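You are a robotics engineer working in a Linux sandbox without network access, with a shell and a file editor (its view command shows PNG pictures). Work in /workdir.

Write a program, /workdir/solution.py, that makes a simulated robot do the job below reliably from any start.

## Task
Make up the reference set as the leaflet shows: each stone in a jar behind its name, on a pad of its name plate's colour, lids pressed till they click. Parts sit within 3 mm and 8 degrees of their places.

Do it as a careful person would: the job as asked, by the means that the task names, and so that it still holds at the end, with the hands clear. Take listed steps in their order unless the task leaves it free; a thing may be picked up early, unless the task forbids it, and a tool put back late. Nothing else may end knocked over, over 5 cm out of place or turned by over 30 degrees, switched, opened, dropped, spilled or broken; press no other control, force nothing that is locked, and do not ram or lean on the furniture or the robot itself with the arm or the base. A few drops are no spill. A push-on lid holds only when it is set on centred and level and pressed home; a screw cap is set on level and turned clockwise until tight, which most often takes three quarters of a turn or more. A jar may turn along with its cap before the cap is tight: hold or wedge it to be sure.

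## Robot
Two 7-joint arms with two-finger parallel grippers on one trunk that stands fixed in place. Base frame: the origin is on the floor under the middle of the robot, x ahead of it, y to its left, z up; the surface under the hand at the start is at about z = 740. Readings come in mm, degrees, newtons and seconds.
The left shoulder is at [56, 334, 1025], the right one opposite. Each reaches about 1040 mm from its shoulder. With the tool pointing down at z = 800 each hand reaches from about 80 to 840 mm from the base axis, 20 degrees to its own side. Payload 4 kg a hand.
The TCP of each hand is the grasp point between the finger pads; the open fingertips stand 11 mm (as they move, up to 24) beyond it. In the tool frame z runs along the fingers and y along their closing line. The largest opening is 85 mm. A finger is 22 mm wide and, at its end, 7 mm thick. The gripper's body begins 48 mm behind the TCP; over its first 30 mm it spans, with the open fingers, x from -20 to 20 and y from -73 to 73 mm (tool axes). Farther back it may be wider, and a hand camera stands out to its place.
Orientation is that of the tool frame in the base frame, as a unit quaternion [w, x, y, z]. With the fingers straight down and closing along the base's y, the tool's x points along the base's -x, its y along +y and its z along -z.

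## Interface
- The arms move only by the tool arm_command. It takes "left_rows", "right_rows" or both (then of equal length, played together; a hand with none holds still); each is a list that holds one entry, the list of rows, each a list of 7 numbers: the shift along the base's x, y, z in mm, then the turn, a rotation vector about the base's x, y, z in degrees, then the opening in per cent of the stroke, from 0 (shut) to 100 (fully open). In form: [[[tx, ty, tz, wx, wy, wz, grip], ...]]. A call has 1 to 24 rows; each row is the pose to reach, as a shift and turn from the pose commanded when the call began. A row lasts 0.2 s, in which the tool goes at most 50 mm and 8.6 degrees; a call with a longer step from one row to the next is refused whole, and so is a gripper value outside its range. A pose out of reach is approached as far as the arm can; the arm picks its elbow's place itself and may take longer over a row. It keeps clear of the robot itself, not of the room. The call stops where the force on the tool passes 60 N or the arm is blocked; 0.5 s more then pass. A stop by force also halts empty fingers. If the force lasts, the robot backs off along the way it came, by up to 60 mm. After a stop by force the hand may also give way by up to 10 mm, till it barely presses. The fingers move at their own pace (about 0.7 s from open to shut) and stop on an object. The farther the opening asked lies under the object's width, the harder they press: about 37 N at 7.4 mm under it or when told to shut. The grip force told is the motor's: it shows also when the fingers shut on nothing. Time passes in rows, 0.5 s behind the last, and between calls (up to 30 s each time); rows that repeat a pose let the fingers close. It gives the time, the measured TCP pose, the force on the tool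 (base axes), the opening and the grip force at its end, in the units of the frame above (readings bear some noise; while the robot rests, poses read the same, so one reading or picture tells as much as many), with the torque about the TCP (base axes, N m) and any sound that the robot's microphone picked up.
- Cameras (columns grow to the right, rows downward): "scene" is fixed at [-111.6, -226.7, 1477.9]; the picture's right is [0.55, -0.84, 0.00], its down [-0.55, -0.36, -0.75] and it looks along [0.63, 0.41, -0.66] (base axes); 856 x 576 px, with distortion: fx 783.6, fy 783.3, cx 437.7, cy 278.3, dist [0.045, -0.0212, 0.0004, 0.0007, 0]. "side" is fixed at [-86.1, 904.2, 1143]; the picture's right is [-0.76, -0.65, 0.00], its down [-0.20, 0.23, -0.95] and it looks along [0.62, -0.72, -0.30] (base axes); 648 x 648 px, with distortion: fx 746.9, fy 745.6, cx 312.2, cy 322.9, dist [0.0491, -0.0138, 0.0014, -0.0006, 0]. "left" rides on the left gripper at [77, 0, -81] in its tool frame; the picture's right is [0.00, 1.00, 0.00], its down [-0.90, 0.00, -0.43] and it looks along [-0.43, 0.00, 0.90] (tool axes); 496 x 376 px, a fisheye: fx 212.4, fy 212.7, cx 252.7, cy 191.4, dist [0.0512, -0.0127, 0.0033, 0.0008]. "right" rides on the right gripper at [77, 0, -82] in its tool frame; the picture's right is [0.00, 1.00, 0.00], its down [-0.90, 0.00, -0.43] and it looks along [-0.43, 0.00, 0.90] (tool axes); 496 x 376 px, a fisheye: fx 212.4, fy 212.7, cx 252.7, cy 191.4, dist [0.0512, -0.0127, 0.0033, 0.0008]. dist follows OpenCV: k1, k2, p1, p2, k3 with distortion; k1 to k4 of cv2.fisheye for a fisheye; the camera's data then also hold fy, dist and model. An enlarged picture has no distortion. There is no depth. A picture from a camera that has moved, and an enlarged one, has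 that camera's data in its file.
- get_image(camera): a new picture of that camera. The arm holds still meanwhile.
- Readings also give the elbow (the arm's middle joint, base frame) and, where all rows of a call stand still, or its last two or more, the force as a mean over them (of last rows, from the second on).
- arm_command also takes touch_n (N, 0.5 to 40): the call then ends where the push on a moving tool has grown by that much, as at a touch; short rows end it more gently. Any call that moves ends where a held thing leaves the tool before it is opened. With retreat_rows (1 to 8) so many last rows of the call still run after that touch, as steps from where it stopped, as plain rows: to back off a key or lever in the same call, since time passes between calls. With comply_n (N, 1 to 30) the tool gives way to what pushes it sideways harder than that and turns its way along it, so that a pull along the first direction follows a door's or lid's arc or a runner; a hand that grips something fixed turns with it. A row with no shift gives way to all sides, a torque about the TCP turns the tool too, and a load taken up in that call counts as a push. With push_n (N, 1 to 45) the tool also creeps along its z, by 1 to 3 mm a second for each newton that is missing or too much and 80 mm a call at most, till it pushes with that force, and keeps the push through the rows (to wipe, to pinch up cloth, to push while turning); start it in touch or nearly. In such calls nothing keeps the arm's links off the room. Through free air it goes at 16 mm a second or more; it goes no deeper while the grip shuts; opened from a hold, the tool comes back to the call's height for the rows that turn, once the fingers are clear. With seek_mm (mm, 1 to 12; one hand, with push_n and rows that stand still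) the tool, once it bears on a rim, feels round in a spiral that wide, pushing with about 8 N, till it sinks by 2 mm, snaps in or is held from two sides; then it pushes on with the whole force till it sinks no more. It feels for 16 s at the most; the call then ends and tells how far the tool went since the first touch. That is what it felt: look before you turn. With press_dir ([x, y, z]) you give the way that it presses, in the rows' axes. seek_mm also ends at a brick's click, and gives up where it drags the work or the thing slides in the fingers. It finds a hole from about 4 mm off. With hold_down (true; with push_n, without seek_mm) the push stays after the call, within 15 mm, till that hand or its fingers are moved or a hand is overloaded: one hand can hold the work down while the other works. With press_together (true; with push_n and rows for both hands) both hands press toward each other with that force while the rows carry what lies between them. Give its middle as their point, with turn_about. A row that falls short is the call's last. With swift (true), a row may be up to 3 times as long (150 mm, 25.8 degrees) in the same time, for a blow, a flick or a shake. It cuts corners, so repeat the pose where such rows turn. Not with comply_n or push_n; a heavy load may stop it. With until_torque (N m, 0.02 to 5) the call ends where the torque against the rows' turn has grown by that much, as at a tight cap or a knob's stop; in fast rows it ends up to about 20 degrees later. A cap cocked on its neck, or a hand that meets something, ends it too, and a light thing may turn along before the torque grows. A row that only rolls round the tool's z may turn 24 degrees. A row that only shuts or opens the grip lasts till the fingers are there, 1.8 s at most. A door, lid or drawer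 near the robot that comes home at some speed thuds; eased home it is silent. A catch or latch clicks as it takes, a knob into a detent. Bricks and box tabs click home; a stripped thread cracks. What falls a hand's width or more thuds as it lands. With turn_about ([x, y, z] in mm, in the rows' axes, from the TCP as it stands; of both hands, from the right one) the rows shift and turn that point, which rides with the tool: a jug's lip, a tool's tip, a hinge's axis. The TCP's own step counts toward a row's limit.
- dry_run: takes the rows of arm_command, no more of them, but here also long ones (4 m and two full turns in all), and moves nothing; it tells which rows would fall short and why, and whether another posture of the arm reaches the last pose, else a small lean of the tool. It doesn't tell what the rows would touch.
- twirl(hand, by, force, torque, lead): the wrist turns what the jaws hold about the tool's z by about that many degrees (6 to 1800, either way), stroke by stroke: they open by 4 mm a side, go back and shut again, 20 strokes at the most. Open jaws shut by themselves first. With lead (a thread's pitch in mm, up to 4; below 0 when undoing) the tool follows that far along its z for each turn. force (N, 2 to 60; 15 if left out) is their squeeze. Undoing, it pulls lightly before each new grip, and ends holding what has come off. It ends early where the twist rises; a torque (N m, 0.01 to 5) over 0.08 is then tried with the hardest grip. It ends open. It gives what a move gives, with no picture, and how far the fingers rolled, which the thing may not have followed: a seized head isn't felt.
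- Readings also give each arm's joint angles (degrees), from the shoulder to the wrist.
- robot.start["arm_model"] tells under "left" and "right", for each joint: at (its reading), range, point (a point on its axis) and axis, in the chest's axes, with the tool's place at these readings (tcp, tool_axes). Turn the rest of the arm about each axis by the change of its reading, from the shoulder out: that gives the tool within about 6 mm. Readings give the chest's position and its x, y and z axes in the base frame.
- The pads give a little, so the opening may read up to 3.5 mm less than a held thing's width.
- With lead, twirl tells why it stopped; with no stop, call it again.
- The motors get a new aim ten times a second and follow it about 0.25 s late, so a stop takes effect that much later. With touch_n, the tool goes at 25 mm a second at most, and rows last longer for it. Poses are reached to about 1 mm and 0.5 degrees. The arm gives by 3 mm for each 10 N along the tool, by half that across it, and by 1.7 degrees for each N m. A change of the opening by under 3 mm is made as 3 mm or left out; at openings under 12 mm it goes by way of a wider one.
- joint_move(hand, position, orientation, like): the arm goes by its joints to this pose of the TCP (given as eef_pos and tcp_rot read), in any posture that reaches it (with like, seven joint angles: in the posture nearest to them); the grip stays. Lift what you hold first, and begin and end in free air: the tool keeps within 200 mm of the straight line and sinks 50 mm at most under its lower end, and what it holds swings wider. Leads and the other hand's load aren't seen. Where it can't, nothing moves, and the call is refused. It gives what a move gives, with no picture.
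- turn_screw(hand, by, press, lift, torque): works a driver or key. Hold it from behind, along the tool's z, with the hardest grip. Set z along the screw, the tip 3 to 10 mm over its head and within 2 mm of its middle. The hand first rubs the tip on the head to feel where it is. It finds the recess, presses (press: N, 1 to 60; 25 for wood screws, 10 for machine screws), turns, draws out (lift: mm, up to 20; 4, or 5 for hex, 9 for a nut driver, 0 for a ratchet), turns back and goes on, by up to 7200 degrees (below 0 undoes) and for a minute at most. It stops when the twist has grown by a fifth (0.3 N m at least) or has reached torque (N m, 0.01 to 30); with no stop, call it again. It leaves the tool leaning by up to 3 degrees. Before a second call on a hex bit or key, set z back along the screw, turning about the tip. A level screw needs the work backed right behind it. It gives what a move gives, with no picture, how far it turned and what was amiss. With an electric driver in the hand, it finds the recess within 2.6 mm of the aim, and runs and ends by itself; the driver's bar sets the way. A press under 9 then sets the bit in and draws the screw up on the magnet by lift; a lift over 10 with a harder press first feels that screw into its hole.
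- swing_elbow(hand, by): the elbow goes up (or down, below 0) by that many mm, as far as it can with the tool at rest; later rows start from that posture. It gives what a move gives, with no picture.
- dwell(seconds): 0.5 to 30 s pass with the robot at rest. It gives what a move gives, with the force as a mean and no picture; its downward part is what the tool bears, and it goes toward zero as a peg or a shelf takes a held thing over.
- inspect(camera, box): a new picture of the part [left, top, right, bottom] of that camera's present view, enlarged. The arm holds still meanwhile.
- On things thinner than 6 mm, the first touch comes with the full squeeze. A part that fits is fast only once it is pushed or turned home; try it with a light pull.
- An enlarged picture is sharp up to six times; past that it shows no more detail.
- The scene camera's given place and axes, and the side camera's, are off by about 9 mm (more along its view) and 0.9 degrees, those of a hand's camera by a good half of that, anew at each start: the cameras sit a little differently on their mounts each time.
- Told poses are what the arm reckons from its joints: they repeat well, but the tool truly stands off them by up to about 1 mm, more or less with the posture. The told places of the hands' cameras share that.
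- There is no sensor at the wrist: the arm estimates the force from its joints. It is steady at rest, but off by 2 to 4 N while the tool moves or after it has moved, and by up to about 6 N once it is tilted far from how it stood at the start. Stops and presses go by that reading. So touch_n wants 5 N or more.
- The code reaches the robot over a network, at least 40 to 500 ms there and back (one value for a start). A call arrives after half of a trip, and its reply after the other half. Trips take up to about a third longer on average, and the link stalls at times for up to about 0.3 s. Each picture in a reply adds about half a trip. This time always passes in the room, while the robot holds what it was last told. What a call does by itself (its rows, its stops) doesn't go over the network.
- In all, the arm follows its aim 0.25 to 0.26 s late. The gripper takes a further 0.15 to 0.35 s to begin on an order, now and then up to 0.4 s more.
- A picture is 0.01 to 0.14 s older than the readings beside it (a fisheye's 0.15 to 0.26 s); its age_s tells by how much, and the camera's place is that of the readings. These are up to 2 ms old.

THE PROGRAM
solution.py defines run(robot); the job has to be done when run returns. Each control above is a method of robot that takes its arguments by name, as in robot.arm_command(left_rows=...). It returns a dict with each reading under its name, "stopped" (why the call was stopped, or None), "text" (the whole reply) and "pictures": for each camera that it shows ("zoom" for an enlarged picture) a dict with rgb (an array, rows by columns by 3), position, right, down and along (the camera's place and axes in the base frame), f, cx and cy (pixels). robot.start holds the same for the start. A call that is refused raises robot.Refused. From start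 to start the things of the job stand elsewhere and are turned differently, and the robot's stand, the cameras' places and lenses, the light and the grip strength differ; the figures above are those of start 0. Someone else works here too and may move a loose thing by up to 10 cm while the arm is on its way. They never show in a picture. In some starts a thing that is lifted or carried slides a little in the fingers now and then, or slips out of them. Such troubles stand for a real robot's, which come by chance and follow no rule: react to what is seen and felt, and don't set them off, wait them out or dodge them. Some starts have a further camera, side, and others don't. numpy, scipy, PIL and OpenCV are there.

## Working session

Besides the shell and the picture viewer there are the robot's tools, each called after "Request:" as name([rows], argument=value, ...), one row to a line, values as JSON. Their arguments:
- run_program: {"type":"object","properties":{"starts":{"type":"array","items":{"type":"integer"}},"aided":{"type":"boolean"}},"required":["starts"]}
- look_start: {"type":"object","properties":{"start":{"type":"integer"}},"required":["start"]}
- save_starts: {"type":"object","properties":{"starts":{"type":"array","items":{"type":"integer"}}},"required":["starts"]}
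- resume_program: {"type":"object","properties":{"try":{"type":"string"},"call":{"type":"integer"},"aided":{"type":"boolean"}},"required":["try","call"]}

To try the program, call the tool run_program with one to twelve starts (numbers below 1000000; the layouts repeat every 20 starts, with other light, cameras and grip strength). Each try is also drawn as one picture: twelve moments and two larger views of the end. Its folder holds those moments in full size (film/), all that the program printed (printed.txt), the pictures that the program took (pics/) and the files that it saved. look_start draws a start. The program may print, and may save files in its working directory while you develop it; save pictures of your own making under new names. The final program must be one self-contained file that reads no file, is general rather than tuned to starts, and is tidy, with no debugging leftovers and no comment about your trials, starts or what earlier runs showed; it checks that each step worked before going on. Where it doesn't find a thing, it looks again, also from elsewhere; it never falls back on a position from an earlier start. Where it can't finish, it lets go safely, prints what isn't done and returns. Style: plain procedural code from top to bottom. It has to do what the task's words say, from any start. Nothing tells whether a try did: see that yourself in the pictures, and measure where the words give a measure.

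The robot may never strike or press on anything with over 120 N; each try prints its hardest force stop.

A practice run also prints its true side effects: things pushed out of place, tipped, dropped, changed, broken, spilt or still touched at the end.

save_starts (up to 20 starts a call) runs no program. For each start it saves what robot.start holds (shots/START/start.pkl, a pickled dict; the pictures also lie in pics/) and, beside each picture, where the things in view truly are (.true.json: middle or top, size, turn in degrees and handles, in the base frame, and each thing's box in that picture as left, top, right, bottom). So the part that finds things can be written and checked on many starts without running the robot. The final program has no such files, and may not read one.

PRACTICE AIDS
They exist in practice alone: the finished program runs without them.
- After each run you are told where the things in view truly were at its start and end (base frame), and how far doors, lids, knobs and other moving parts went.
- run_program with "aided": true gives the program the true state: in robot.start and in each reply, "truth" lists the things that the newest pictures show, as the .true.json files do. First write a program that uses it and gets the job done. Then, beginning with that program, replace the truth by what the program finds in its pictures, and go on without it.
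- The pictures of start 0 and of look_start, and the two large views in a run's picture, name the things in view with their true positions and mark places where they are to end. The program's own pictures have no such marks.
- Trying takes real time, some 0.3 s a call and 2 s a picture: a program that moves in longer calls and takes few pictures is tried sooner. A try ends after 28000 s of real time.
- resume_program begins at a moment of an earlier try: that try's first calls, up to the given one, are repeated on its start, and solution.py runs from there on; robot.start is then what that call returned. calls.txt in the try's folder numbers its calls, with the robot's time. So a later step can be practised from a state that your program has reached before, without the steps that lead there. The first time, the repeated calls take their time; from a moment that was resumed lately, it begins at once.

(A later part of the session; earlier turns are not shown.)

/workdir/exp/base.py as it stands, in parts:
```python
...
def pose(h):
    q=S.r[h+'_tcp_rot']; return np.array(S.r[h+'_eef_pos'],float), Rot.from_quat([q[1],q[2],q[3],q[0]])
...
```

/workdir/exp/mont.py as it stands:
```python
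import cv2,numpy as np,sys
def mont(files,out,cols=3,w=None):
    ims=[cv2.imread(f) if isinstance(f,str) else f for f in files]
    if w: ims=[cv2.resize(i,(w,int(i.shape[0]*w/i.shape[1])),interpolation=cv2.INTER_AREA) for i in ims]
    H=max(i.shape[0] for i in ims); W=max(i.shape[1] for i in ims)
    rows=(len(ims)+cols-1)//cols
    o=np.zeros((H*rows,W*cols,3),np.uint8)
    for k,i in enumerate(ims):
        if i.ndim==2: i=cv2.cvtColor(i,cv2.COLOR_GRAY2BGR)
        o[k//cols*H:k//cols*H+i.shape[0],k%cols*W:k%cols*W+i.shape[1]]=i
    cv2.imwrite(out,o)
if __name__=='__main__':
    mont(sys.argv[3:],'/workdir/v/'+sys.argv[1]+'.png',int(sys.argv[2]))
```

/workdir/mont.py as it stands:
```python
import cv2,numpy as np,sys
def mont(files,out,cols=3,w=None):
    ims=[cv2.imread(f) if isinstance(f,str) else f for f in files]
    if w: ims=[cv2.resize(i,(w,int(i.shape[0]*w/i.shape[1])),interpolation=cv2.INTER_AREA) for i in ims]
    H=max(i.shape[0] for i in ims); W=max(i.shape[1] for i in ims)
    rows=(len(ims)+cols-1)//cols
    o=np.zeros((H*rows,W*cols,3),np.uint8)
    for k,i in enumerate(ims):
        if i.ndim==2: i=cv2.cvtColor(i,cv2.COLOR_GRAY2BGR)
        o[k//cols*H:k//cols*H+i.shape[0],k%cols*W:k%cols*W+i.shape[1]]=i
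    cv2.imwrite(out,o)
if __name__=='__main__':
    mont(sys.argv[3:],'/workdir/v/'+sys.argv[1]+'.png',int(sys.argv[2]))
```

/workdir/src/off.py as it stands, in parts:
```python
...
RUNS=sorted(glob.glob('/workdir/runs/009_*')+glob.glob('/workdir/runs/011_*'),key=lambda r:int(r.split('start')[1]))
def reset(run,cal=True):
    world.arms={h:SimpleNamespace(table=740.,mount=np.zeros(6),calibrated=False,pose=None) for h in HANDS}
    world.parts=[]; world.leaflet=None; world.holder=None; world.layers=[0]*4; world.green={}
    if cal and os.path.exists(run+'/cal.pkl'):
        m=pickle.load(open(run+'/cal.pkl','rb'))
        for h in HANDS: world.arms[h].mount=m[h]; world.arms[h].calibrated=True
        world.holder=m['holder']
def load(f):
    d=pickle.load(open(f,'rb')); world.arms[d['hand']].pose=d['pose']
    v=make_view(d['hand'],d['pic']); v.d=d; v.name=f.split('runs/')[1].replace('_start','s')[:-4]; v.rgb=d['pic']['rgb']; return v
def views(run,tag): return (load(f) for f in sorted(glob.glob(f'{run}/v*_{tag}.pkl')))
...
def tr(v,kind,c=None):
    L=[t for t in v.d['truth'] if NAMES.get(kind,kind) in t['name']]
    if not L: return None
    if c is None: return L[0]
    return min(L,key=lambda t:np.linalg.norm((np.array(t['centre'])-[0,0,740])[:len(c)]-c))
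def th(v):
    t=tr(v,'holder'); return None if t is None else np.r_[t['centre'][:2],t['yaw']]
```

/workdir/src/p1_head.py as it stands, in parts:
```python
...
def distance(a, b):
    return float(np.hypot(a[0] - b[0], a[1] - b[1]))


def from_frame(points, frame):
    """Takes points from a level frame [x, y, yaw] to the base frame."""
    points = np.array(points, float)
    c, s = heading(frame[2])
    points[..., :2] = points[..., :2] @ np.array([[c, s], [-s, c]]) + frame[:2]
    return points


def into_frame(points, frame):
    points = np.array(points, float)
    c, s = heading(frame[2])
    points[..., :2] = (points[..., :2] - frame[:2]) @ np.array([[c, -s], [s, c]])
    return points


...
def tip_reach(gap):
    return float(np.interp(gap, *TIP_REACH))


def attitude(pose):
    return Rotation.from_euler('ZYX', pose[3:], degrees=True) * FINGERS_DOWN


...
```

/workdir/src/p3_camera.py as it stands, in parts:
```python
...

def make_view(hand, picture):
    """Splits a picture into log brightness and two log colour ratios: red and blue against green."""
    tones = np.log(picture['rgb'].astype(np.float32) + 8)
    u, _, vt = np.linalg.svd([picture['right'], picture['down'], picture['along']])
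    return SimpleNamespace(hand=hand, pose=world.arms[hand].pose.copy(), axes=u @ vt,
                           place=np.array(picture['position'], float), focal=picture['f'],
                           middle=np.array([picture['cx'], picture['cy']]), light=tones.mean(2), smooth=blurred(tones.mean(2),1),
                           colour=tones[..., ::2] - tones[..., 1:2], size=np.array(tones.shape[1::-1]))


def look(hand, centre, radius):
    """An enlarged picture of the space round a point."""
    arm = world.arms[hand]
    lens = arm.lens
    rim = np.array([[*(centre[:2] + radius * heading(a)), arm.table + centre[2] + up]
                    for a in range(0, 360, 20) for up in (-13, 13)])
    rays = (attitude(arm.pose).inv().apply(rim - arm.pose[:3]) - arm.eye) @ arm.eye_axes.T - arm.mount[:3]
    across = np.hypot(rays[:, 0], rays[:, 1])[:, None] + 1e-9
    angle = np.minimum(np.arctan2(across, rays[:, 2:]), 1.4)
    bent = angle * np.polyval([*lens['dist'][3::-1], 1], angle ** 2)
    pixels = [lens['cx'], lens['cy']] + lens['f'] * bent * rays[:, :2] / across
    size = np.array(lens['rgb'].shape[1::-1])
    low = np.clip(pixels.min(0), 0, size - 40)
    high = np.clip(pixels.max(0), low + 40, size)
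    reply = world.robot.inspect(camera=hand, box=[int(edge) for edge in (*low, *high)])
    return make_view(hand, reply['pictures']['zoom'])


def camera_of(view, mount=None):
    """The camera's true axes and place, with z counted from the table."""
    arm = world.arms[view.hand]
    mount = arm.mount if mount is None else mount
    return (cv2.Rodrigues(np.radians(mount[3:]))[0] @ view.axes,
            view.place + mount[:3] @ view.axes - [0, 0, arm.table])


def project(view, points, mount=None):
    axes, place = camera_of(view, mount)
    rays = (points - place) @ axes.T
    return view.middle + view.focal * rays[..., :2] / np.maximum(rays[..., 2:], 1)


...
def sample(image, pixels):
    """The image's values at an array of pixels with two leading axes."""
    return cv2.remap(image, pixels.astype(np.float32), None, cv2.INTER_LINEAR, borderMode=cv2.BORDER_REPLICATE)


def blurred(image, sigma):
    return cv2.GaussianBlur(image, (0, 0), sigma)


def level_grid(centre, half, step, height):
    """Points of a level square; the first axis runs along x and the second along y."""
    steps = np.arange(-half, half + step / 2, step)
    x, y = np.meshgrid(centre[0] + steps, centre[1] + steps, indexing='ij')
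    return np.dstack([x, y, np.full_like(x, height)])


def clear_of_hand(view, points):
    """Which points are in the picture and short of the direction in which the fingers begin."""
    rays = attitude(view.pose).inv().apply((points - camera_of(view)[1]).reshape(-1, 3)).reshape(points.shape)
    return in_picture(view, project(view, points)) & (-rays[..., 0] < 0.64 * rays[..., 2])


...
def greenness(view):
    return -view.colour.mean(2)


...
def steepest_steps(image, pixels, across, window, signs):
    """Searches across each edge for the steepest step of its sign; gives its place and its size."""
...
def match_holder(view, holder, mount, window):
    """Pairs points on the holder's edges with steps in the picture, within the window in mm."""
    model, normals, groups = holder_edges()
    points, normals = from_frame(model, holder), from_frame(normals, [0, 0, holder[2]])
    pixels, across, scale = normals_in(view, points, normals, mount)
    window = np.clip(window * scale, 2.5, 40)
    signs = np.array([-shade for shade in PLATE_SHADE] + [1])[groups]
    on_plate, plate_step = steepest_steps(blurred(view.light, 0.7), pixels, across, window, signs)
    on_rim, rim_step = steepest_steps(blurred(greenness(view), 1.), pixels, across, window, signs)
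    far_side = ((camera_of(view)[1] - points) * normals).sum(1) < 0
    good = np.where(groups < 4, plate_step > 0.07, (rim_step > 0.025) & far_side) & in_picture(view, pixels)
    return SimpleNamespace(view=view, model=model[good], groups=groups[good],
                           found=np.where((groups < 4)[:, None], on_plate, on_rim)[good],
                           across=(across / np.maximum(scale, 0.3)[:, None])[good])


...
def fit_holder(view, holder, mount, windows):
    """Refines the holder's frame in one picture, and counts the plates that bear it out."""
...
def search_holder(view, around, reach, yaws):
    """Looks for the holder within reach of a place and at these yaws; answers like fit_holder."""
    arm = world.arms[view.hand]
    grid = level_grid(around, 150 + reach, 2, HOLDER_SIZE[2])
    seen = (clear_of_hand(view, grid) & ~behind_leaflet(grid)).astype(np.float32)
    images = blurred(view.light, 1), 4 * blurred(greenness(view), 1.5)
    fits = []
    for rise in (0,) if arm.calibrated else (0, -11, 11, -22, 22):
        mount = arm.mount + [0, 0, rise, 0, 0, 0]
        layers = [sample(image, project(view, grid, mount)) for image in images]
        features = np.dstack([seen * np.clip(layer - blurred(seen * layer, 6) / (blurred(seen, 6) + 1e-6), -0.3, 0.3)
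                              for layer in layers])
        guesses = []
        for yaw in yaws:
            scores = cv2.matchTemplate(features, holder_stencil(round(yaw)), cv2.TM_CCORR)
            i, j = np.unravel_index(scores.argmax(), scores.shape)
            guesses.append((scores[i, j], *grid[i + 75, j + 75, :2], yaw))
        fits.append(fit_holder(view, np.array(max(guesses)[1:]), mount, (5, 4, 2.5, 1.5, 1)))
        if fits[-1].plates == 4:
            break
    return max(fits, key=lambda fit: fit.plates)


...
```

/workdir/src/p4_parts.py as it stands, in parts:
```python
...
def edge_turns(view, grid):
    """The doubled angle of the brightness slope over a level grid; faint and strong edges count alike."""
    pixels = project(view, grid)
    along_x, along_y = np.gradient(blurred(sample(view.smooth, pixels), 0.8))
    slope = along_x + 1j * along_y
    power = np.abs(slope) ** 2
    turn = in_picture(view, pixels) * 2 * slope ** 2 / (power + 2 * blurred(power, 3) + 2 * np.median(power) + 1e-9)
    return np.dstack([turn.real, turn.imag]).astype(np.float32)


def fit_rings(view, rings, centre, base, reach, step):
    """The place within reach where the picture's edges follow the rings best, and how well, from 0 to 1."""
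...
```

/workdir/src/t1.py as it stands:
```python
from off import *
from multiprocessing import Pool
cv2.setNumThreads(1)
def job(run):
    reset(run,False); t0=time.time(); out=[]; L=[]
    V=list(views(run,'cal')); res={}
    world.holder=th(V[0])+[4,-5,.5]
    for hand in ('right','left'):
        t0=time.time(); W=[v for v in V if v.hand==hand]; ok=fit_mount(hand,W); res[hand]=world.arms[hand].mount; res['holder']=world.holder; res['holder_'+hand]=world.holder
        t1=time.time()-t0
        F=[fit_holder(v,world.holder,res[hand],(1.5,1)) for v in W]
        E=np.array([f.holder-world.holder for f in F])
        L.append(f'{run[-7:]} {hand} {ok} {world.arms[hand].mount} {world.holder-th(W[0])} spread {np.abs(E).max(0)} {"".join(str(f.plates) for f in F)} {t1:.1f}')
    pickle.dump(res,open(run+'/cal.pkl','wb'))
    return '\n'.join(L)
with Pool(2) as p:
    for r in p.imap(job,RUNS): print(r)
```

View /workdir/v/a.png

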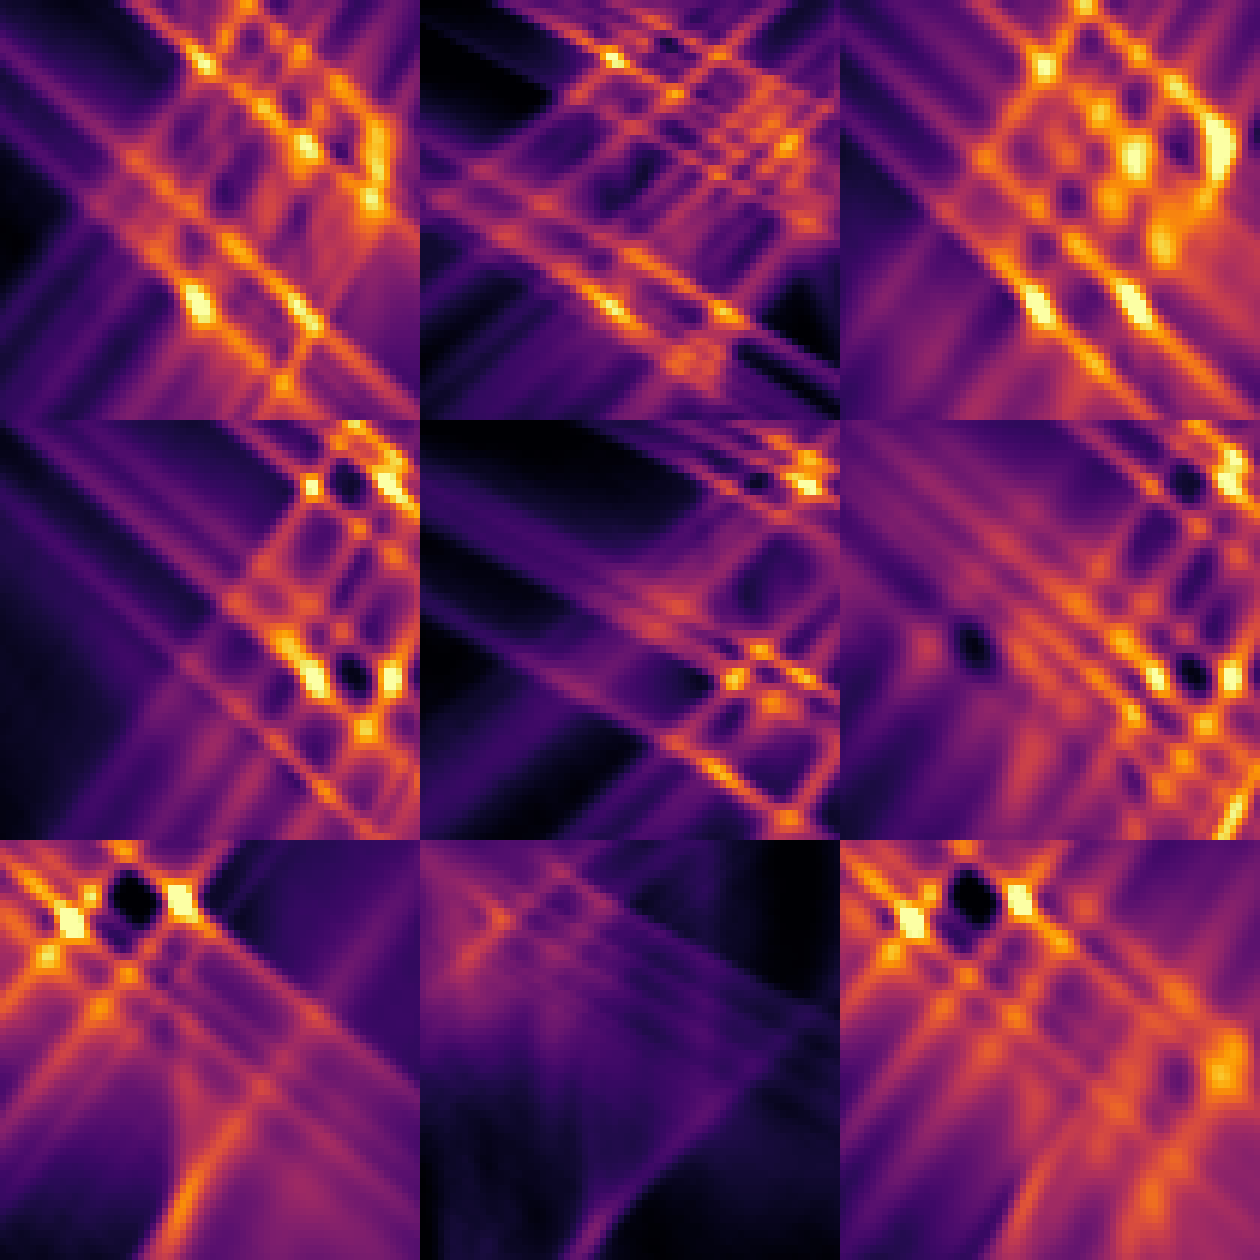

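```bash
cd /workdir/src; cat > t6.py <<'E'
from off import *
import re
from multiprocessing import Pool
cv2.setNumThreads(1)
R0={'jar':[(16.5,22),(16.5,5),(20,5),(20,16),(22.4,16),(20,0)],'lid':[(22.8,21.5),(20.4,8.5),(23,8.5),(20.4,21.3),(23,0)],'pad':[(16,21.5),(12.2,20.5),(13,22),(11.5,18),(16,0)]}
def job(run):
    reset(run); out=[]
    G=[np.array(eval(re.search(r'array\((\[.*?\])',l)[1])) for l in open(run+'/log.txt') if ' grip ' in l and re.search(r'array\((\[.*?\])',l)]
    for f in sorted(glob.glob(run+'/v*.pkl')):
        tag=f[:-4].split('_')[-1]
        if tag not in('close','lifted','held','done','resting'): continue
        v=load(f); K=KINDS[v.d['kind']]; fam=K.family
        if fam=='stone': continue
        b=0 if tag=='close' else K.seat if tag in('done','resting') else v.pose[2]-740-K.hold-tip_reach(K.width)
        t=tr(v,v.d['kind'],np.r_[v.d['centre'][:2],b+K.height/2])
        there=t is not None and np.linalg.norm(np.array(t['centre'])-[*v.d['centre'][:2],740+b+K.height/2])<5
        c,s=fit_rings(v,R0[fam],v.d['centre'],b,6,.3)
        o=dict(name=v.name,fam=fam,tag=tag,there=there,s=s,kind=v.d['kind'])
        if tag=='close':
            o['other']=max(fit_rings(v,R0[k],v.d['centre'],b,6,.3)[1] for k in R0 if k!=fam)
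            g=[g for g in G if distance(g,c)<4]; pred=into_frame(c,g[0][[0,1,3]]) if g else None
            if there: o['e']=c-t['centre'][:2]
        if tag in('lifted','held') and pred is not None: o['e']=into_frame(c,v.pose[[0,1,3]])-pred
        if tag in('done','resting'):
            h=fit_holder(v,th(v),world.arms[v.hand].mount,(3,1.5,1)); o['plates']=h.plates
            o['e']=into_frame(c-from_frame([SLOT_X[v.d['slot']],POCKET_Y],h.holder),[0,0,v.pose[3]])
        cam=camera_of(v)[1]; S=[]
        for dz in np.arange(-4,5,2.):
            cc=c+(cam[:2]-c)*dz/(cam[2]-b-15); S.append(fit_rings(v,R0[fam],cc,b+dz,.9,.3)[1])
        p=np.polyfit(np.arange(-4,5,2.),S,2); o['dz']=-p[1]/2/p[0]
        out.append(o)
    return out
with Pool(2) as p: O=sum(p.map(job,RUNS),[])
pickle.dump(O,open('/tmp/O.pkl','wb'))
for fam in R0:
    for tag in('close','lifted','held','resting','done'):
        A=[o for o in O if o['fam']==fam and o['tag']==tag and o['there']]; B=[o for o in O if o['fam']==fam and o['tag']==tag and not o['there']]
        if not A: continue
        E=np.array([o['e'] for o in A if 'e' in o]); S=np.array([o['s'] for o in A]); Z=np.array([o['dz'] for o in A])
        print(fam,tag,len(A),'e',E.mean(0),E.std(0),np.abs(E).max(0),'s',np.percentile(S,[0,50]),'other',round(max(o.get('other',0) for o in A),2),'dz',np.percentile(Z,[5,50,95]),'absent',np.array([o['s'] for o in B])[:12])
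E
export OMP_NUM_THREADS=1 OPENBLAS_NUM_THREADS=1; time python t6.py
```

```text
jar close 64 e [ 0.17 -0.13] [0.55 0.72] [1.39 2.26] s [0.3  0.37] other 0.22 dz [-0.02  0.39  0.83] absent [0.03]
jar lifted 63 e [-0.23  0.04] [0.43 0.44] [1.14 0.92] s [0.26 0.31] other 0 dz [-1.01 -0.62 -0.13] absent [0.04]
jar held 63 e [-0.38  0.05] [0.47 0.54] [1.79 1.15] s [0.22 0.27] other 0 dz [-1.32 -0.63 -0.1 ] absent [0.03]
jar done 63 e [-0.49 -0.04] [0.39 0.39] [1.16 0.8 ] s [0.36 0.39] other 0 dz [-0.21  0.04  0.52] absent [0.16]
lid close 47 e [0.1  0.05] [1.13 0.95] [2.26 2.4 ] s [0.38 0.46] other 0.22 dz [-0.28  0.03  0.34] absent []
lid lifted 47 e [-0.13  0.05] [0.43 0.48] [1.17 1.02] s [0.23 0.32] other 0 dz [-0.73 -0.46 -0.05] absent []
lid held 47 e [0.06 0.13] [0.49 0.59] [1.5  1.52] s [0.19 0.28] other 0 dz [-0.92 -0.49 -0.09] absent []
lid resting 34 e [0.34 0.22] [0.52 0.48] [1.57 1.03] s [0.29 0.37] other 0 dz [0.42 0.79 1.32] absent [0.21]
lid done 41 e [-0.27  0.11] [0.43 0.39] [0.86 0.88] s [0.37 0.44] other 0 dz [-0.22  0.19  0.69] absent [0.2]
pad close 66 e [0.35 0.11] [0.69 0.64] [1.74 1.87] s [0.44 0.5 ] other 0.23 dz [-1.15 -0.05  0.3 ] absent [0.04 0.03 0.04]
pad lifted 61 e [-1.36 -0.15] [1.55 1.41] [4.23 2.51] s [0.14 0.19] other 0 dz [-7.85 -1.66  2.55] absent [0.09 0.05]
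pad held 61 e [-0.66 -0.28] [1.41 1.82] [4.05 3.8 ] s [0.14 0.18] other 0 dz [-7.75 -2.15  0.5 ] absent [0.09 0.09]
pad done 61 e [0.34 0.15] [0.61 0.51] [1.49 1.35] s [0.33 0.42] other 0 dz [-0.94 -0.15  0.58] absent [0.16 0.19]
real	1m37.158s
user	3m8.274s
sys	0m0.855s
```

```bash
cd /workdir/src; sed -i "s/o\['e'\]=into_frame(c,v.pose\[\[0,1,3\]\])-pred/o['e']=into_frame(c,v.pose[[0,1,3]])-pred; o['raw']=into_frame(c,v.pose[[0,1,3]]); o['pred']=pred/; s/o=dict(name/o=dict(hand=v.hand,name/" t6.py; export OMP_NUM_THREADS=1 OPENBLAS_NUM_THREADS=1; python t6.py >/dev/null; python - <<'E'
import pickle,numpy as np
np.set_printoptions(suppress=True,linewidth=250,precision=2)
O=pickle.load(open('/tmp/O.pkl','rb'))
runs=sorted({o['name'].split('/')[0] for o in O})
for r in runs:
    for h in('left','right'):
        A=[o for o in O if o['name'].split('/')[0]==r and o['hand']==h and o['there'] and o['fam']!='pad' and 'raw' in o]
        L=[o for o in A if o['tag']=='lifted']; H=[o for o in A if o['tag']=='held']
        D=[o for o in O if o['name'].split('/')[0]==r and o['hand']==h and o['there'] and o['fam']=='jar' and o['tag']=='done']
        if L: print(r,h,'y',np.array([o['raw'][1] for o in L]),'dx',np.array([o['e'][0] for o in L]),'held-lifted x',np.array([b['raw'][0]-a['raw'][0] for a,b in zip(L,H)]))
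E
```

```text
009s4 left y [0.6] dx [-0.13] held-lifted x [0.18]
009s5 left y [0.45] dx [-0.6] held-lifted x [-0.42]
009s5 right y [-0.79] dx [-0.1] held-lifted x [0.28]
011s10 left y [0.67 0.71 0.87 0.86 0.53] dx [-0.27 -0.03  0.24  0.22  0.27] held-lifted x [-0.12 -0.02 -0.56  0.15  0.15]
011s10 right y [0.82] dx [-0.34] held-lifted x [0.72]
011s11 left y [-0.66 -0.27 -0.31 -0.01  0.8   0.83] dx [-0.45 -0.12 -1.06 -0.28 -1.1  -0.25] held-lifted x [-0.18  0.16  0.36 -0.51 -0.34  0.26]
011s11 right y [-1.55] dx [0.52] held-lifted x [-0.09]
011s12 left y [ 0.47  0.5   0.28  0.2  -0.29] dx [-0.4  -1.12  0.14 -0.14 -0.21] held-lifted x [ 0.02  0.17 -0.5  -0.03  0.16]
011s12 right y [0.74 1.16] dx [ 0.48 -0.37] held-lifted x [1.03 0.31]
011s13 left y [ 0.03  0.05  0.4  -0.59 -0.78] dx [-0.3  -0.43 -0.39 -0.45 -0.34] held-lifted x [-0.35  0.17  0.71 -0.04  0.13]
011s13 right y [ 0.51 -0.41] dx [-0.58 -0.14] held-lifted x [0.15 0.03]
011s14 left y [ 0.14 -0.11 -0.15  0.05 -0.27  0.    0.17] dx [-0.24 -0.49  0.03 -0.22  0.89 -0.04  0.27] held-lifted x [-0.15  0.26 -0.81  0.21 -0.03 -0.14 -0.14]
011s16 left y [ 0.42  0.7   0.49  0.77 -0.39] dx [-0.42 -0.42  0.27 -0.01 -0.08] held-lifted x [-0.44  0.08 -0.56 -0.34  0.18]
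011s16 right y [1.21 1.21] dx [-0.34 -0.56] held-lifted x [0.08 0.52]
011s18 left y [-0.33 -0.64 -0.67 -0.43] dx [ 0.3   0.68  0.18 -0.05] held-lifted x [-0.02 -0.32 -0.   -0.84]
011s18 right y [-0.79 -1.3  -1.66] dx [-1.17 -0.73 -0.13] held-lifted x [1.41 0.53 0.01]
011s3 left y [0.56 0.7  0.36 0.55 1.58 1.21] dx [-0.07 -0.4  -1.14 -0.05  0.19 -0.11] held-lifted x [-0.18 -0.26  0.54 -0.52  0.05  0.57]
011s6 left y [0.52 0.42 0.51 0.67 0.43] dx [-0.19 -0.98 -1.12  0.87 -0.16] held-lifted x [ 0.06 -0.06 -0.67 -0.09  0.12]
011s6 right y [1.29 1.17] dx [-0.65 -0.37] held-lifted x [-0.1   0.44]
011s7 left y [-0.36 -0.68 -0.46 -1.17 -0.66] dx [-0.28  0.32 -0.11 -0.92  0.32] held-lifted x [ 0.49  0.2  -0.55  0.39 -0.37]
011s7 right y [-0.9  -0.29] dx [-0.08  0.32] held-lifted x [ 0.66 -0.37]
011s8 left y [ 0.23  0.21  0.14 -0.02  0.19] dx [-0.38 -0.46  0.1  -0.54 -0.42] held-lifted x [-0.48 -0.42 -0.45 -0.18  0.31]
011s8 right y [1.19 1.09] dx [0.21 0.1 ] held-lifted x [0.7  0.22]
011s9 left y [ 0.32  0.15  0.24 -0.14  0.51] dx [-0.   -0.22  0.02  0.42 -0.06] held-lifted x [-0.23 -0.48 -0.18 -0.25 -0.63]
011s9 right y [1.36 1.37] dx [-0.41  0.21] held-lifted x [ 0.32 -0.32]
```

```bash
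cd /workdir/src; cat > t7.py <<'E'
from off import *
run=[r for r in RUNS if r.endswith('t11')][0]; reset(run)
for f in sorted(glob.glob(run+'/v*.pkl'))[24:60]:
    v=load(f); e=attitude(v.pose).inv().apply(v.place-v.pose[:3]); print(v.name,v.hand,e,v.pose[3:],v.focal,v.middle,v.size,v.d['pic'].get('age_s'))
print(v.d['pic'].keys())
E
python t7.py
```

```text
011s11/v025_scan left [ 76.49  -0.35 -80.9 ] [228.01  -0.15   0.06] 318.7 [249.8 421.1] [496 496] 0.219
011s11/v026_close left [ 76.86  -0.54 -81.  ] [228.01  -0.15   0.06] 1102.5 [249.1 249.8] [496 496] 0.229
011s11/v027_lifted left [ 76.85  -0.59 -80.5 ] [228.01   0.15  -0.06] 793.3 [250.9  90.7] [496 496] 0.215
011s11/v028_holder left [ 77.13  -0.43 -80.8 ] [228.01   0.15  -0.06] 295.5 [249.6 260. ] [496 496] 0.226
011s11/v029_held left [ 77.13  -0.43 -80.8 ] [228.01   0.15  -0.06] 793.3 [250.9  90.7] [496 496] 0.216
011s11/v030_done left [ 76.69  -0.17 -80.7 ] [228.01   0.15  -0.06] 956.3 [251.2 281. ] [496 496] 0.203
011s11/v031_scan left [ 76.44  -0.42 -80.67] [232.21  -0.21  -0.1 ] 315.7 [251.1 421.8] [496 496] 0.211
011s11/v032_close left [ 76.48  -0.2  -80.78] [232.21  -0.21  -0.1 ] 1114.0 [251.7 247.2] [496 496] 0.221
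011s11/v033_lifted left [ 76.4   -0.47 -80.53] [231.7    0.21   0.1 ] 785.9 [253.1  90.3] [496 496] 0.207
011s11/v034_holder left [ 76.58  -0.16 -81.16] [228.16  -0.05   0.1 ] 326.8 [250.9 269.8] [496 496] 0.214
011s11/v035_held left [ 76.65  -0.22 -81.16] [228.16  -0.05   0.1 ] 793.3 [250.9  90.7] [496 496] 0.214
011s11/v036_done left [ 76.4   -0.38 -80.59] [228.16   0.01   0.26] 965.0 [253.4 281.3] [496 496] 0.228
011s11/v037_scan left [ 76.94  -0.02 -80.8 ] [224.16   0.15  -0.06] 316.9 [248.4 419.3] [496 496] 0.212
011s11/v038_close left [ 76.58  -0.49 -80.74] [223.69   0.04  -0.11] 1114.0 [251.7 244.6] [496 496] 0.212
011s11/v039_lifted left [ 76.65  -0.3  -80.64] [224.2    0.04  -0.11] 778.7 [250.8  93.6] [496 496] 0.211
011s11/v040_holder left [ 76.52  -0.6  -80.59] [217.92  -0.07  -0.15] 327.1 [249.5 271.2] [496 496] 0.228
011s11/v041_held left [ 76.58  -0.68 -80.59] [217.92  -0.07  -0.15] 778.7 [250.8  93.6] [496 496] 0.218
011s11/v042_done left [ 76.7   -0.34 -80.69] [217.92  -0.07  -0.15] 954.2 [251.2 283.4] [496 496] 0.223
011s11/v043_scan left [ 76.54  -0.46 -80.69] [217.92  -0.07  -0.15] 314.0 [249.8 420. ] [496 496] 0.205
011s11/v044_close left [ 76.44  -0.66 -80.99] [217.92  -0.07  -0.15] 1114.0 [251.7 247.2] [496 496] 0.215
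011s11/v045_lifted left [ 76.29  -0.21 -80.76] [217.92   0.11   0.04] 778.7 [250.8  93.6] [496 496] 0.222
011s11/v046_holder left [ 76.44  -0.66 -80.8 ] [217.92   0.     0.  ] 327.1 [249.5 272.3] [496 496] 0.203
011s11/v047_held left [ 76.51  -0.74 -80.7 ] [217.92   0.     0.  ] 778.7 [250.8  93.6] [496 496] 0.226
011s11/v048_done left [ 76.4   -0.51 -80.56] [217.92   0.11   0.04] 965.0 [258.6 279. ] [496 496] 0.214
011s11/v049_scan left [ 77.35   0.04 -80.7 ] [11.14  0.    0.  ] 316.9 [251.1 420.6] [496 496] 0.223
011s11/v050_close left [ 77.23   0.12 -80.8 ] [11.14  0.    0.  ] 1344.6 [252.6 234.2] [496 496] 0.233
011s11/v051_lifted left [ 77.37   0.45 -80.5 ] [11.14  0.    0.  ] 996.7 [254.2  55.9] [496 496] 0.209
011s11/v052_holder left [ 77.22   0.28 -80.94] [ 7.91 -0.11 -0.12] 332.5 [252.1 270. ] [496 496] 0.228
011s11/v053_held left [ 77.12   0.27 -80.94] [ 7.91 -0.11 -0.12] 996.7 [249.   55.9] [496 496] 0.228
011s11/v054_done left [ 77.34   0.2  -80.54] [ 7.91 -0.11 -0.12] 946.8 [248.6 273.8] [496 496] 0.219
011s11/v055_scan left [ 77.54   0.17 -80.63] [ 9.76  0.12 -0.1 ] 319.8 [249.8 419.9] [496 496] 0.204
011s11/v056_close left [ 77.11   0.13 -80.91] [ 9.76 -0.01  0.11] 1344.6 [252.6 234.2] [496 496] 0.213
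011s11/v057_lifted left [ 77.44   0.15 -80.81] [10.33 -0.01  0.11] 996.7 [254.2  55.9] [496 496] 0.205
011s11/v058_holder left [ 76.93  -0.04 -80.86] [ 8.14 -0.12  0.11] 343.0 [252.2 275.1] [496 496] 0.233
011s11/v059_held left [ 76.83  -0.05 -80.86] [ 8.14 -0.12  0.11] 1007.3 [251.7  53.8] [496 496] 0.213
011s11/v060_done left [ 77.99   0.16 -80.92] [ 8.14 -0.02  0.23] 937.4 [256.1 273.5] [496 496] 0.214
dict_keys(['position', 'right', 'down', 'along', 'f', 'cx', 'cy', 'age_s', 'rgb'])
```

```bash
cd /workdir/src; cat > t7.py <<'E'
from off import *
for run in RUNS:
    reset(run); m=pickle.load(open(run+'/cal.pkl','rb'))
    V=list(views(run,'cal'))
    for h in HANDS:
        W=[v for v in V if v.hand==h]
        A=np.vstack([np.c_[attitude(v.pose).as_matrix()[:2,:2],np.eye(2)] for v in W]); y=np.concatenate([(v.place-v.pose[:3]-attitude(v.pose).apply([0,0,-81]))[:2] for v in W])
        x=np.linalg.lstsq(A,y,rcond=None)[0]
        print(run[-7:],h,x,'res',np.abs(A@x-y).max().round(2),'holder err',(m['holder_'+h]-th(W[0]))[:2],' minus b',(m['holder_'+h]-th(W[0]))[:2]-x[2:])
E
python t7.py
```

```text
_start1 left [76.84  0.08 -0.64  0.25] res 0.34 holder err [-1.17  0.61]  minus b [-0.52  0.36]
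_start1 right [76.86 -0.05 -0.76 -1.52] res 0.3 holder err [-1.4  -1.06]  minus b [-0.64  0.46]
_start2 left [76.82 -0.03  0.39  0.32] res 0.3 holder err [ 0.95 -0.02]  minus b [ 0.56 -0.33]
_start2 right [76.97  0.   -0.58  1.1 ] res 0.23 holder err [0.22 1.08]  minus b [ 0.8  -0.02]
_start3 left [76.93 -0.04 -0.4  -0.45] res 0.87 holder err [ 0.05 -1.09]  minus b [ 0.44 -0.64]
_start3 right [76.87 -0.05  1.12 -0.97] res 0.43 holder err [ 1.64 -1.34]  minus b [ 0.51 -0.38]
_start4 left [76.87 -0.03  0.42 -0.43] res 0.34 holder err [ 1.28 -0.2 ]  minus b [0.87 0.23]
_start4 right [76.94 -0.03  1.04  0.86] res 0.42 holder err [2.   0.58]  minus b [ 0.96 -0.28]
_start5 left [76.93  0.03 -0.24 -0.56] res 0.24 holder err [ 0.09 -1.34]  minus b [ 0.33 -0.78]
_start5 right [77.02 -0.03  1.47 -0.61] res 0.27 holder err [ 1.45 -1.14]  minus b [-0.02 -0.53]
_start6 left [76.9  -0.07  0.16 -0.58] res 0.21 holder err [ 0.25 -0.82]  minus b [ 0.09 -0.24]
_start6 right [77.   -0.01  1.38  0.16] res 0.24 holder err [1.46 0.25]  minus b [0.08 0.09]
_start7 left [76.86 -0.   -0.33  0.44] res 0.35 holder err [0.31 0.85]  minus b [0.64 0.41]
_start7 right [76.82 -0.03 -0.98 -0.91] res 0.2 holder err [-1.25 -1.18]  minus b [-0.26 -0.27]
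_start8 left [76.92  0.04  0.57  0.36] res 0.35 holder err [-0.44 -0.8 ]  minus b [-1.01 -1.16]
_start8 right [76.75 -0.04 -0.76  1.36] res 0.15 holder err [-0.86  0.28]  minus b [-0.1  -1.08]
_start9 left [76.81  0.12 -0.33 -0.55] res 0.29 holder err [ 0.16 -0.34]  minus b [0.49 0.21]
_start9 right [76.95  0.11  1.18 -0.81] res 0.37 holder err [ 2.02 -0.41]  minus b [0.83 0.4 ]
start10 left [76.75  0.03  0.49 -0.36] res 0.31 holder err [ 0.44 -0.2 ]  minus b [-0.05  0.16]
start10 right [76.92  0.02  1.25  0.94] res 0.33 holder err [0.9  0.78]  minus b [-0.35 -0.16]
start11 left [77.01 -0.01 -0.36 -0.07] res 0.62 holder err [-0.18  0.02]  minus b [0.18 0.09]
start11 right [76.82  0.   -0.2  -0.98] res 0.38 holder err [-0.01 -1.14]  minus b [ 0.19 -0.16]
start12 left [74.44  0.08  0.61 -0.31] res 0.23 holder err [-0.27 -0.18]  minus b [-0.88  0.13]
start12 right [76.92  0.01  0.68  1.5 ] res 0.45 holder err [-0.12  1.46]  minus b [-0.8  -0.04]
start13 left [76.78 -0.01  0.62  0.28] res 0.24 holder err [0.46 0.48]  minus b [-0.16  0.21]
start13 right [76.9   0.04 -0.14  1.6 ] res 0.23 holder err [0.14 1.28]  minus b [ 0.28 -0.32]
start14 left [76.85 -0.07  0.29  0.66] res 0.42 holder err [0.55 0.44]  minus b [ 0.26 -0.22]
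start14 right [76.85  0.   -1.24  0.79] res 0.4 holder err [-1.16  1.07]  minus b [0.08 0.28]
start16 left [76.81  0.01  0.13 -0.69] res 0.27 holder err [ 0.47 -1.21]  minus b [ 0.35 -0.51]
start16 right [76.84  0.03  1.58 -0.12] res 0.3 holder err [1.64 0.27]  minus b [0.06 0.39]
start18 left [76.89  0.01 -0.    0.65] res 0.39 holder err [-0.4   0.32]  minus b [-0.39 -0.33]
start18 right [76.8   0.03 -1.53  0.35] res 0.4 holder err [-2.14 -0.17]  minus b [-0.6  -0.52]
```

```bash
cd /workdir/src; python - <<'E'
s=open('p3_camera.py').read()
a=s.index('def make_view'); b=s.index('def look')
s=s[:a]+'''def axes_of(picture):
    u, _, vt = np.linalg.svd([picture['right'], picture['down'], picture['along']])
    return u @ vt


def make_view(hand, picture):
    """Splits a picture into log brightness and two log colour ratios: red and blue against green."""
    arm, axes = world.arms[hand], axes_of(picture)
    tones = np.log(picture['rgb'].astype(np.float32) + 8)
    return SimpleNamespace(hand=hand, pose=arm.pose.copy(), axes=axes, place=arm.pose[:3] + arm.eye @ axes,
                           focal=picture['f'], middle=np.array([picture['cx'], picture['cy']]),
                           size=np.array(tones.shape[1::-1]), light=blurred(tones.mean(2), 0.8),
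                           colour=blurred(tones[..., ::2] - tones[..., 1:2], 1))


'''+s[b:]
s=s.replace("rays = (attitude(arm.pose).inv().apply(rim - arm.pose[:3]) - arm.eye) @ arm.eye_axes.T - arm.mount[:3]","rays = attitude(arm.pose).inv().apply(rim - arm.pose[:3]) @ arm.eye_axes.T - arm.eye - arm.mount[:3]")
s=s.replace("steepest_steps(blurred(view.light, 0.7),","steepest_steps(view.light,").replace("steepest_steps(blurred(greenness(view), 1.),","steepest_steps(greenness(view),")
s=s.replace("images = blurred(view.light, 1), 4 * blurred(greenness(view), 1.5)","images = view.light, 4 * greenness(view)")
open('p3_camera.py','w').write(s)
s=open('p4_parts.py').read().replace('view.smooth','view.light'); open('p4_parts.py','w').write(s)
s=open('off.py').read()
s=s.replace("pose=None)","pose=None,eye=np.array([0,-77*.9025+81*.4305,-77*.4305-81*.9025]))")
open('off.py','w').write(s)
E
export OMP_NUM_THREADS=1 OPENBLAS_NUM_THREADS=1; python t1.py | cut -c1-130 | awk 'NR%3==0 || /False/'; python t6.py;  python - <<'E'
import pickle,numpy as np
np.set_printoptions(suppress=True,linewidth=250,precision=2)
O=pickle.load(open('/tmp/O.pkl','rb'))
for tag in('lifted','held'):
    A=np.array([o['raw'] for o in O if o['tag']==tag and o['there'] and o['fam']!='pad' and 'raw' in o]); print(tag,A.mean(0),A.std(0),np.abs(A).max(0))
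E
```

```text
_start2 right True [ 3.54  2.6  -6.8  -0.47 -0.09 -0.11] [ 0.68  0.02 -0.23] spread [0.24 0.12 0.08] 44444434 1.5
_start3 left True [-3.26  0.91 -6.34  0.46 -0.1   0.51] [ 0.56 -0.62  0.02] spread [0.21 0.56 0.04] 44444444 1.1
_start5 right True [ 3.19  6.35 -6.61  0.31  0.12  0.29] [-0.06 -0.47  0.08] spread [0.22 0.15 0.05] 44444444 1.1
_start6 left True [-2.2   2.44 11.06  0.15  0.65 -0.08] [ 0.11 -0.2  -0.55] spread [0.16 0.19 0.04] 44444444 1.5
_start8 right True [ 1.7   4.89  8.    0.66  0.32 -0.52] [-0.11 -1.    0.01] spread [0.16 0.33 0.04] 44444444 1.1
_start9 left True [ 6.44 -0.72  3.64 -0.71 -0.33 -0.57] [ 0.48  0.23 -0.98] spread [0.18 0.56 0.05] 44444444 1.1
start11 right True [ 0.49 -1.27 -0.37 -0.54  0.07 -0.41] [ 0.33 -0.26 -0.58] spread [0.29 0.3  0.08] 43444444 1.5
start12 left True [ -2.47   0.2  -13.3   -0.34  -0.2   -0.06] [-0.95  0.13 -0.77] spread [0.19 0.2  0.13] 42344324 2.8
start14 right True [ 5.22 -3.   -4.1   0.16 -0.24  0.29] [0.08 0.36 0.12] spread [0.29 0.14 0.04] 44444444 1.1
start16 left True [-7.24 -3.09 -6.92 -0.24  0.65 -0.87] [ 0.27 -0.51  0.18] spread [0.18 0.13 0.06] 44444444 1.2
jar close 64 e [ 0.09 -0.09] [0.38 0.5 ] [1.03 1.66] s [0.28 0.37] other 0.23 dz [-0.13  0.39  0.75] absent [0.03]
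jar lifted 63 e [-0.22  0.11] [0.27 0.51] [0.88 1.1 ] s [0.26 0.32] other 0 dz [-0.81 -0.52 -0.14] absent [0.04]
jar held 63 e [-0.24  0.11] [0.26 0.53] [0.81 1.16] s [0.23 0.28] other 0 dz [-1.08 -0.55 -0.13] absent [0.03]
jar done 63 e [-0.48 -0.03] [0.38 0.39] [1.12 0.81] s [0.35 0.39] other 0 dz [-0.13  0.17  0.5 ] absent [0.16]
lid close 47 e [-0.   -0.08] [0.4 0.5] [0.92 1.32] s [0.38 0.46] other 0.23 dz [-0.28  0.03  0.31] absent []
lid lifted 47 e [-0.07  0.18] [0.33 0.46] [0.83 1.34] s [0.26 0.33] other 0 dz [-0.61 -0.38 -0.01] absent []
lid held 47 e [-0.09  0.19] [0.31 0.48] [0.75 1.39] s [0.21 0.29] other 0 dz [-0.82 -0.44 -0.14] absent []
lid resting 34 e [0.34 0.21] [0.51 0.49] [1.51 1.06] s [0.29 0.37] other 0 dz [0.58 0.92 1.41] absent [0.21]
lid done 41 e [-0.28  0.1 ] [0.43 0.39] [0.85 0.91] s [0.38 0.45] other 0 dz [-0.12  0.19  0.59] absent [0.2]
pad close 66 e [0.24 0.19] [0.53 0.51] [1.2  1.37] s [0.45 0.5 ] other 0.23 dz [-1.26 -0.08  0.29] absent [0.04 0.03 0.04]
pad lifted 61 e [-0.95 -0.12] [1.58 1.52] [3.97 2.44] s [0.14 0.19] other 0 dz [-6.26 -1.62  1.67] absent [0.09 0.05]
pad held 61 e [-0.6  -0.28] [1.49 1.76] [3.67 3.78] s [0.14 0.19] other 0 dz [-7.09 -1.89  0.46] absent [0.08 0.09]
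pad done 61 e [0.32 0.15] [0.61 0.51] [1.52 1.42] s [0.32 0.43] other 0 dz [-0.75 -0.09  0.49] absent [0.16 0.19]
lifted [-0.14  0.15] [0.53 0.18] [1.22 0.47]
held [-0.16  0.15] [0.53 0.19] [1.28 0.56]
```

```bash
cd /workdir/src; cat > t8.py <<'E'
from off import *
from multiprocessing import Pool
cv2.setNumThreads(1)
def job(run):
    reset(run); out=[]
    for v in list(views(run,'survey'))+list(views(run,'scan')):
        cam=camera_of(v)[1]; g=level_grid(cam[:2],200,4,0); seen=clear_of_hand(v,g)
        col=sample(v.colour,project(v,g))[seen]; li=sample(v.light,project(v,g))[seen]
        gr=-col.mean(1); tab=np.median(col[gr>np.percentile(gr,60)-.02],0); out.append(('table',tab,np.median(li),run[-7:]+v.hand))
        for t in v.d['truth']:
            c=np.array(t['centre'])-[0,0,740]
            if 'holder' in t['name'] or c[2]>14 or distance(c,cam)>0.6*cam[2]: continue
            r=5 if c[2]<8 else 9 if 'pad' in t['name'] else 15
            g=level_grid(c,r,1,c[2]*1.3)
            if not clear_of_hand(v,level_grid(c,25,10,12)).all(): continue
            p=project(v,g); n=t['name']
            A=np.radians(np.arange(0,360,5)); ring=np.dstack([c[0]+(r*1.2+17)*np.cos(A),c[1]+(r*1.2+17)*np.sin(A),0*A+5])
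            L=np.median(sample(v.light,p))-np.median(sample(v.light,project(v,ring)))
            if 'pad' in n: n='white pad' if L>-.3 else 'black pad'
            out.append((n,np.median(sample(v.colour,p).reshape(-1,2),0)-tab,L,v.name))
    return out
with Pool(2) as p: O=sum(p.map(job,RUNS),[])
for n in sorted({o[0] for o in O}):
    A=np.array([[*o[1],o[1].mean(),o[2]] for o in O if o[0]==n]); print(n.ljust(14),len(A),*[np.percentile(A[:,k],[0,2,50,98,100]) for k in range(4)])
for k in sorted({o[3] for o in O if o[0]=='table'})[::5]:
    A=np.array([o[1] for o in O if o[3]==k]); print(k,A.mean(0),np.ptp(A,axis=0))
E
export OMP_NUM_THREADS=1 OPENBLAS_NUM_THREADS=1; python t8.py
```

```text
agate stone    109 [0.71 0.71 0.76 0.82 0.82] [-0.19 -0.18 -0.15 -0.11 -0.1 ] [0.29 0.29 0.31 0.33 0.33] [-0.49 -0.48 -0.41 -0.32 -0.31]
amber stone    92 [0.4  0.4  0.43 0.46 0.47] [-1.15 -1.13 -0.93 -0.77 -0.76] [-0.35 -0.33 -0.25 -0.18 -0.17] [-0.53 -0.52 -0.37 -0.26 -0.22]
black pad      161 [0.09 0.09 0.1  0.11 0.11] [0.08 0.08 0.1  0.11 0.11] [0.09 0.09 0.1  0.11 0.11] [-1.11 -1.08 -0.97 -0.89 -0.86]
gem jar        302 [0.01 0.01 0.03 0.07 0.09] [0.01 0.02 0.03 0.06 0.09] [0.01 0.02 0.03 0.07 0.08] [-0.15 -0.13 -0.07  0.32  0.44]
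jade stone     72 [-0.35 -0.33 -0.3  -0.27 -0.26] [-0.23 -0.22 -0.2  -0.18 -0.18] [-0.29 -0.28 -0.25 -0.23 -0.22] [-0.38 -0.37 -0.27 -0.2  -0.18]
jar lid        272 [0.04 0.04 0.05 0.08 0.1 ] [0.04 0.05 0.06 0.07 0.09] [0.04 0.05 0.06 0.08 0.09] [-0.15 -0.13 -0.03  0.41  0.59]
lapis stone    98 [-0.11 -0.11 -0.09 -0.06 -0.05] [0.57 0.58 0.63 0.67 0.68] [0.26 0.26 0.27 0.28 0.28] [-0.62 -0.58 -0.5  -0.42 -0.42]
table          378 [-0.15 -0.14 -0.08 -0.02 -0.02] [-0.18 -0.17 -0.12 -0.05 -0.05] [-0.12 -0.12 -0.1  -0.08 -0.07] [4.61 4.67 4.89 5.14 5.22]
white pad      127 [0.1  0.11 0.11 0.12 0.12] [0.04 0.04 0.05 0.06 0.06] [0.07 0.08 0.08 0.09 0.09] [0.15 0.2  0.31 0.4  0.44]
_start1left [-0.04 -0.16] [0.01 0.  ]
_start3right [-0.05 -0.12] [0.01 0.01]
_start6left [-0.07 -0.11] [0.01 0.01]
_start8right [-0.06 -0.15] [0.   0.01]
start11left [-0.09 -0.13] [0.01 0.01]
start13right [-0.11 -0.1 ] [0.01 0.  ]
start18left [-0.03 -0.12] [0.   0.01]
```

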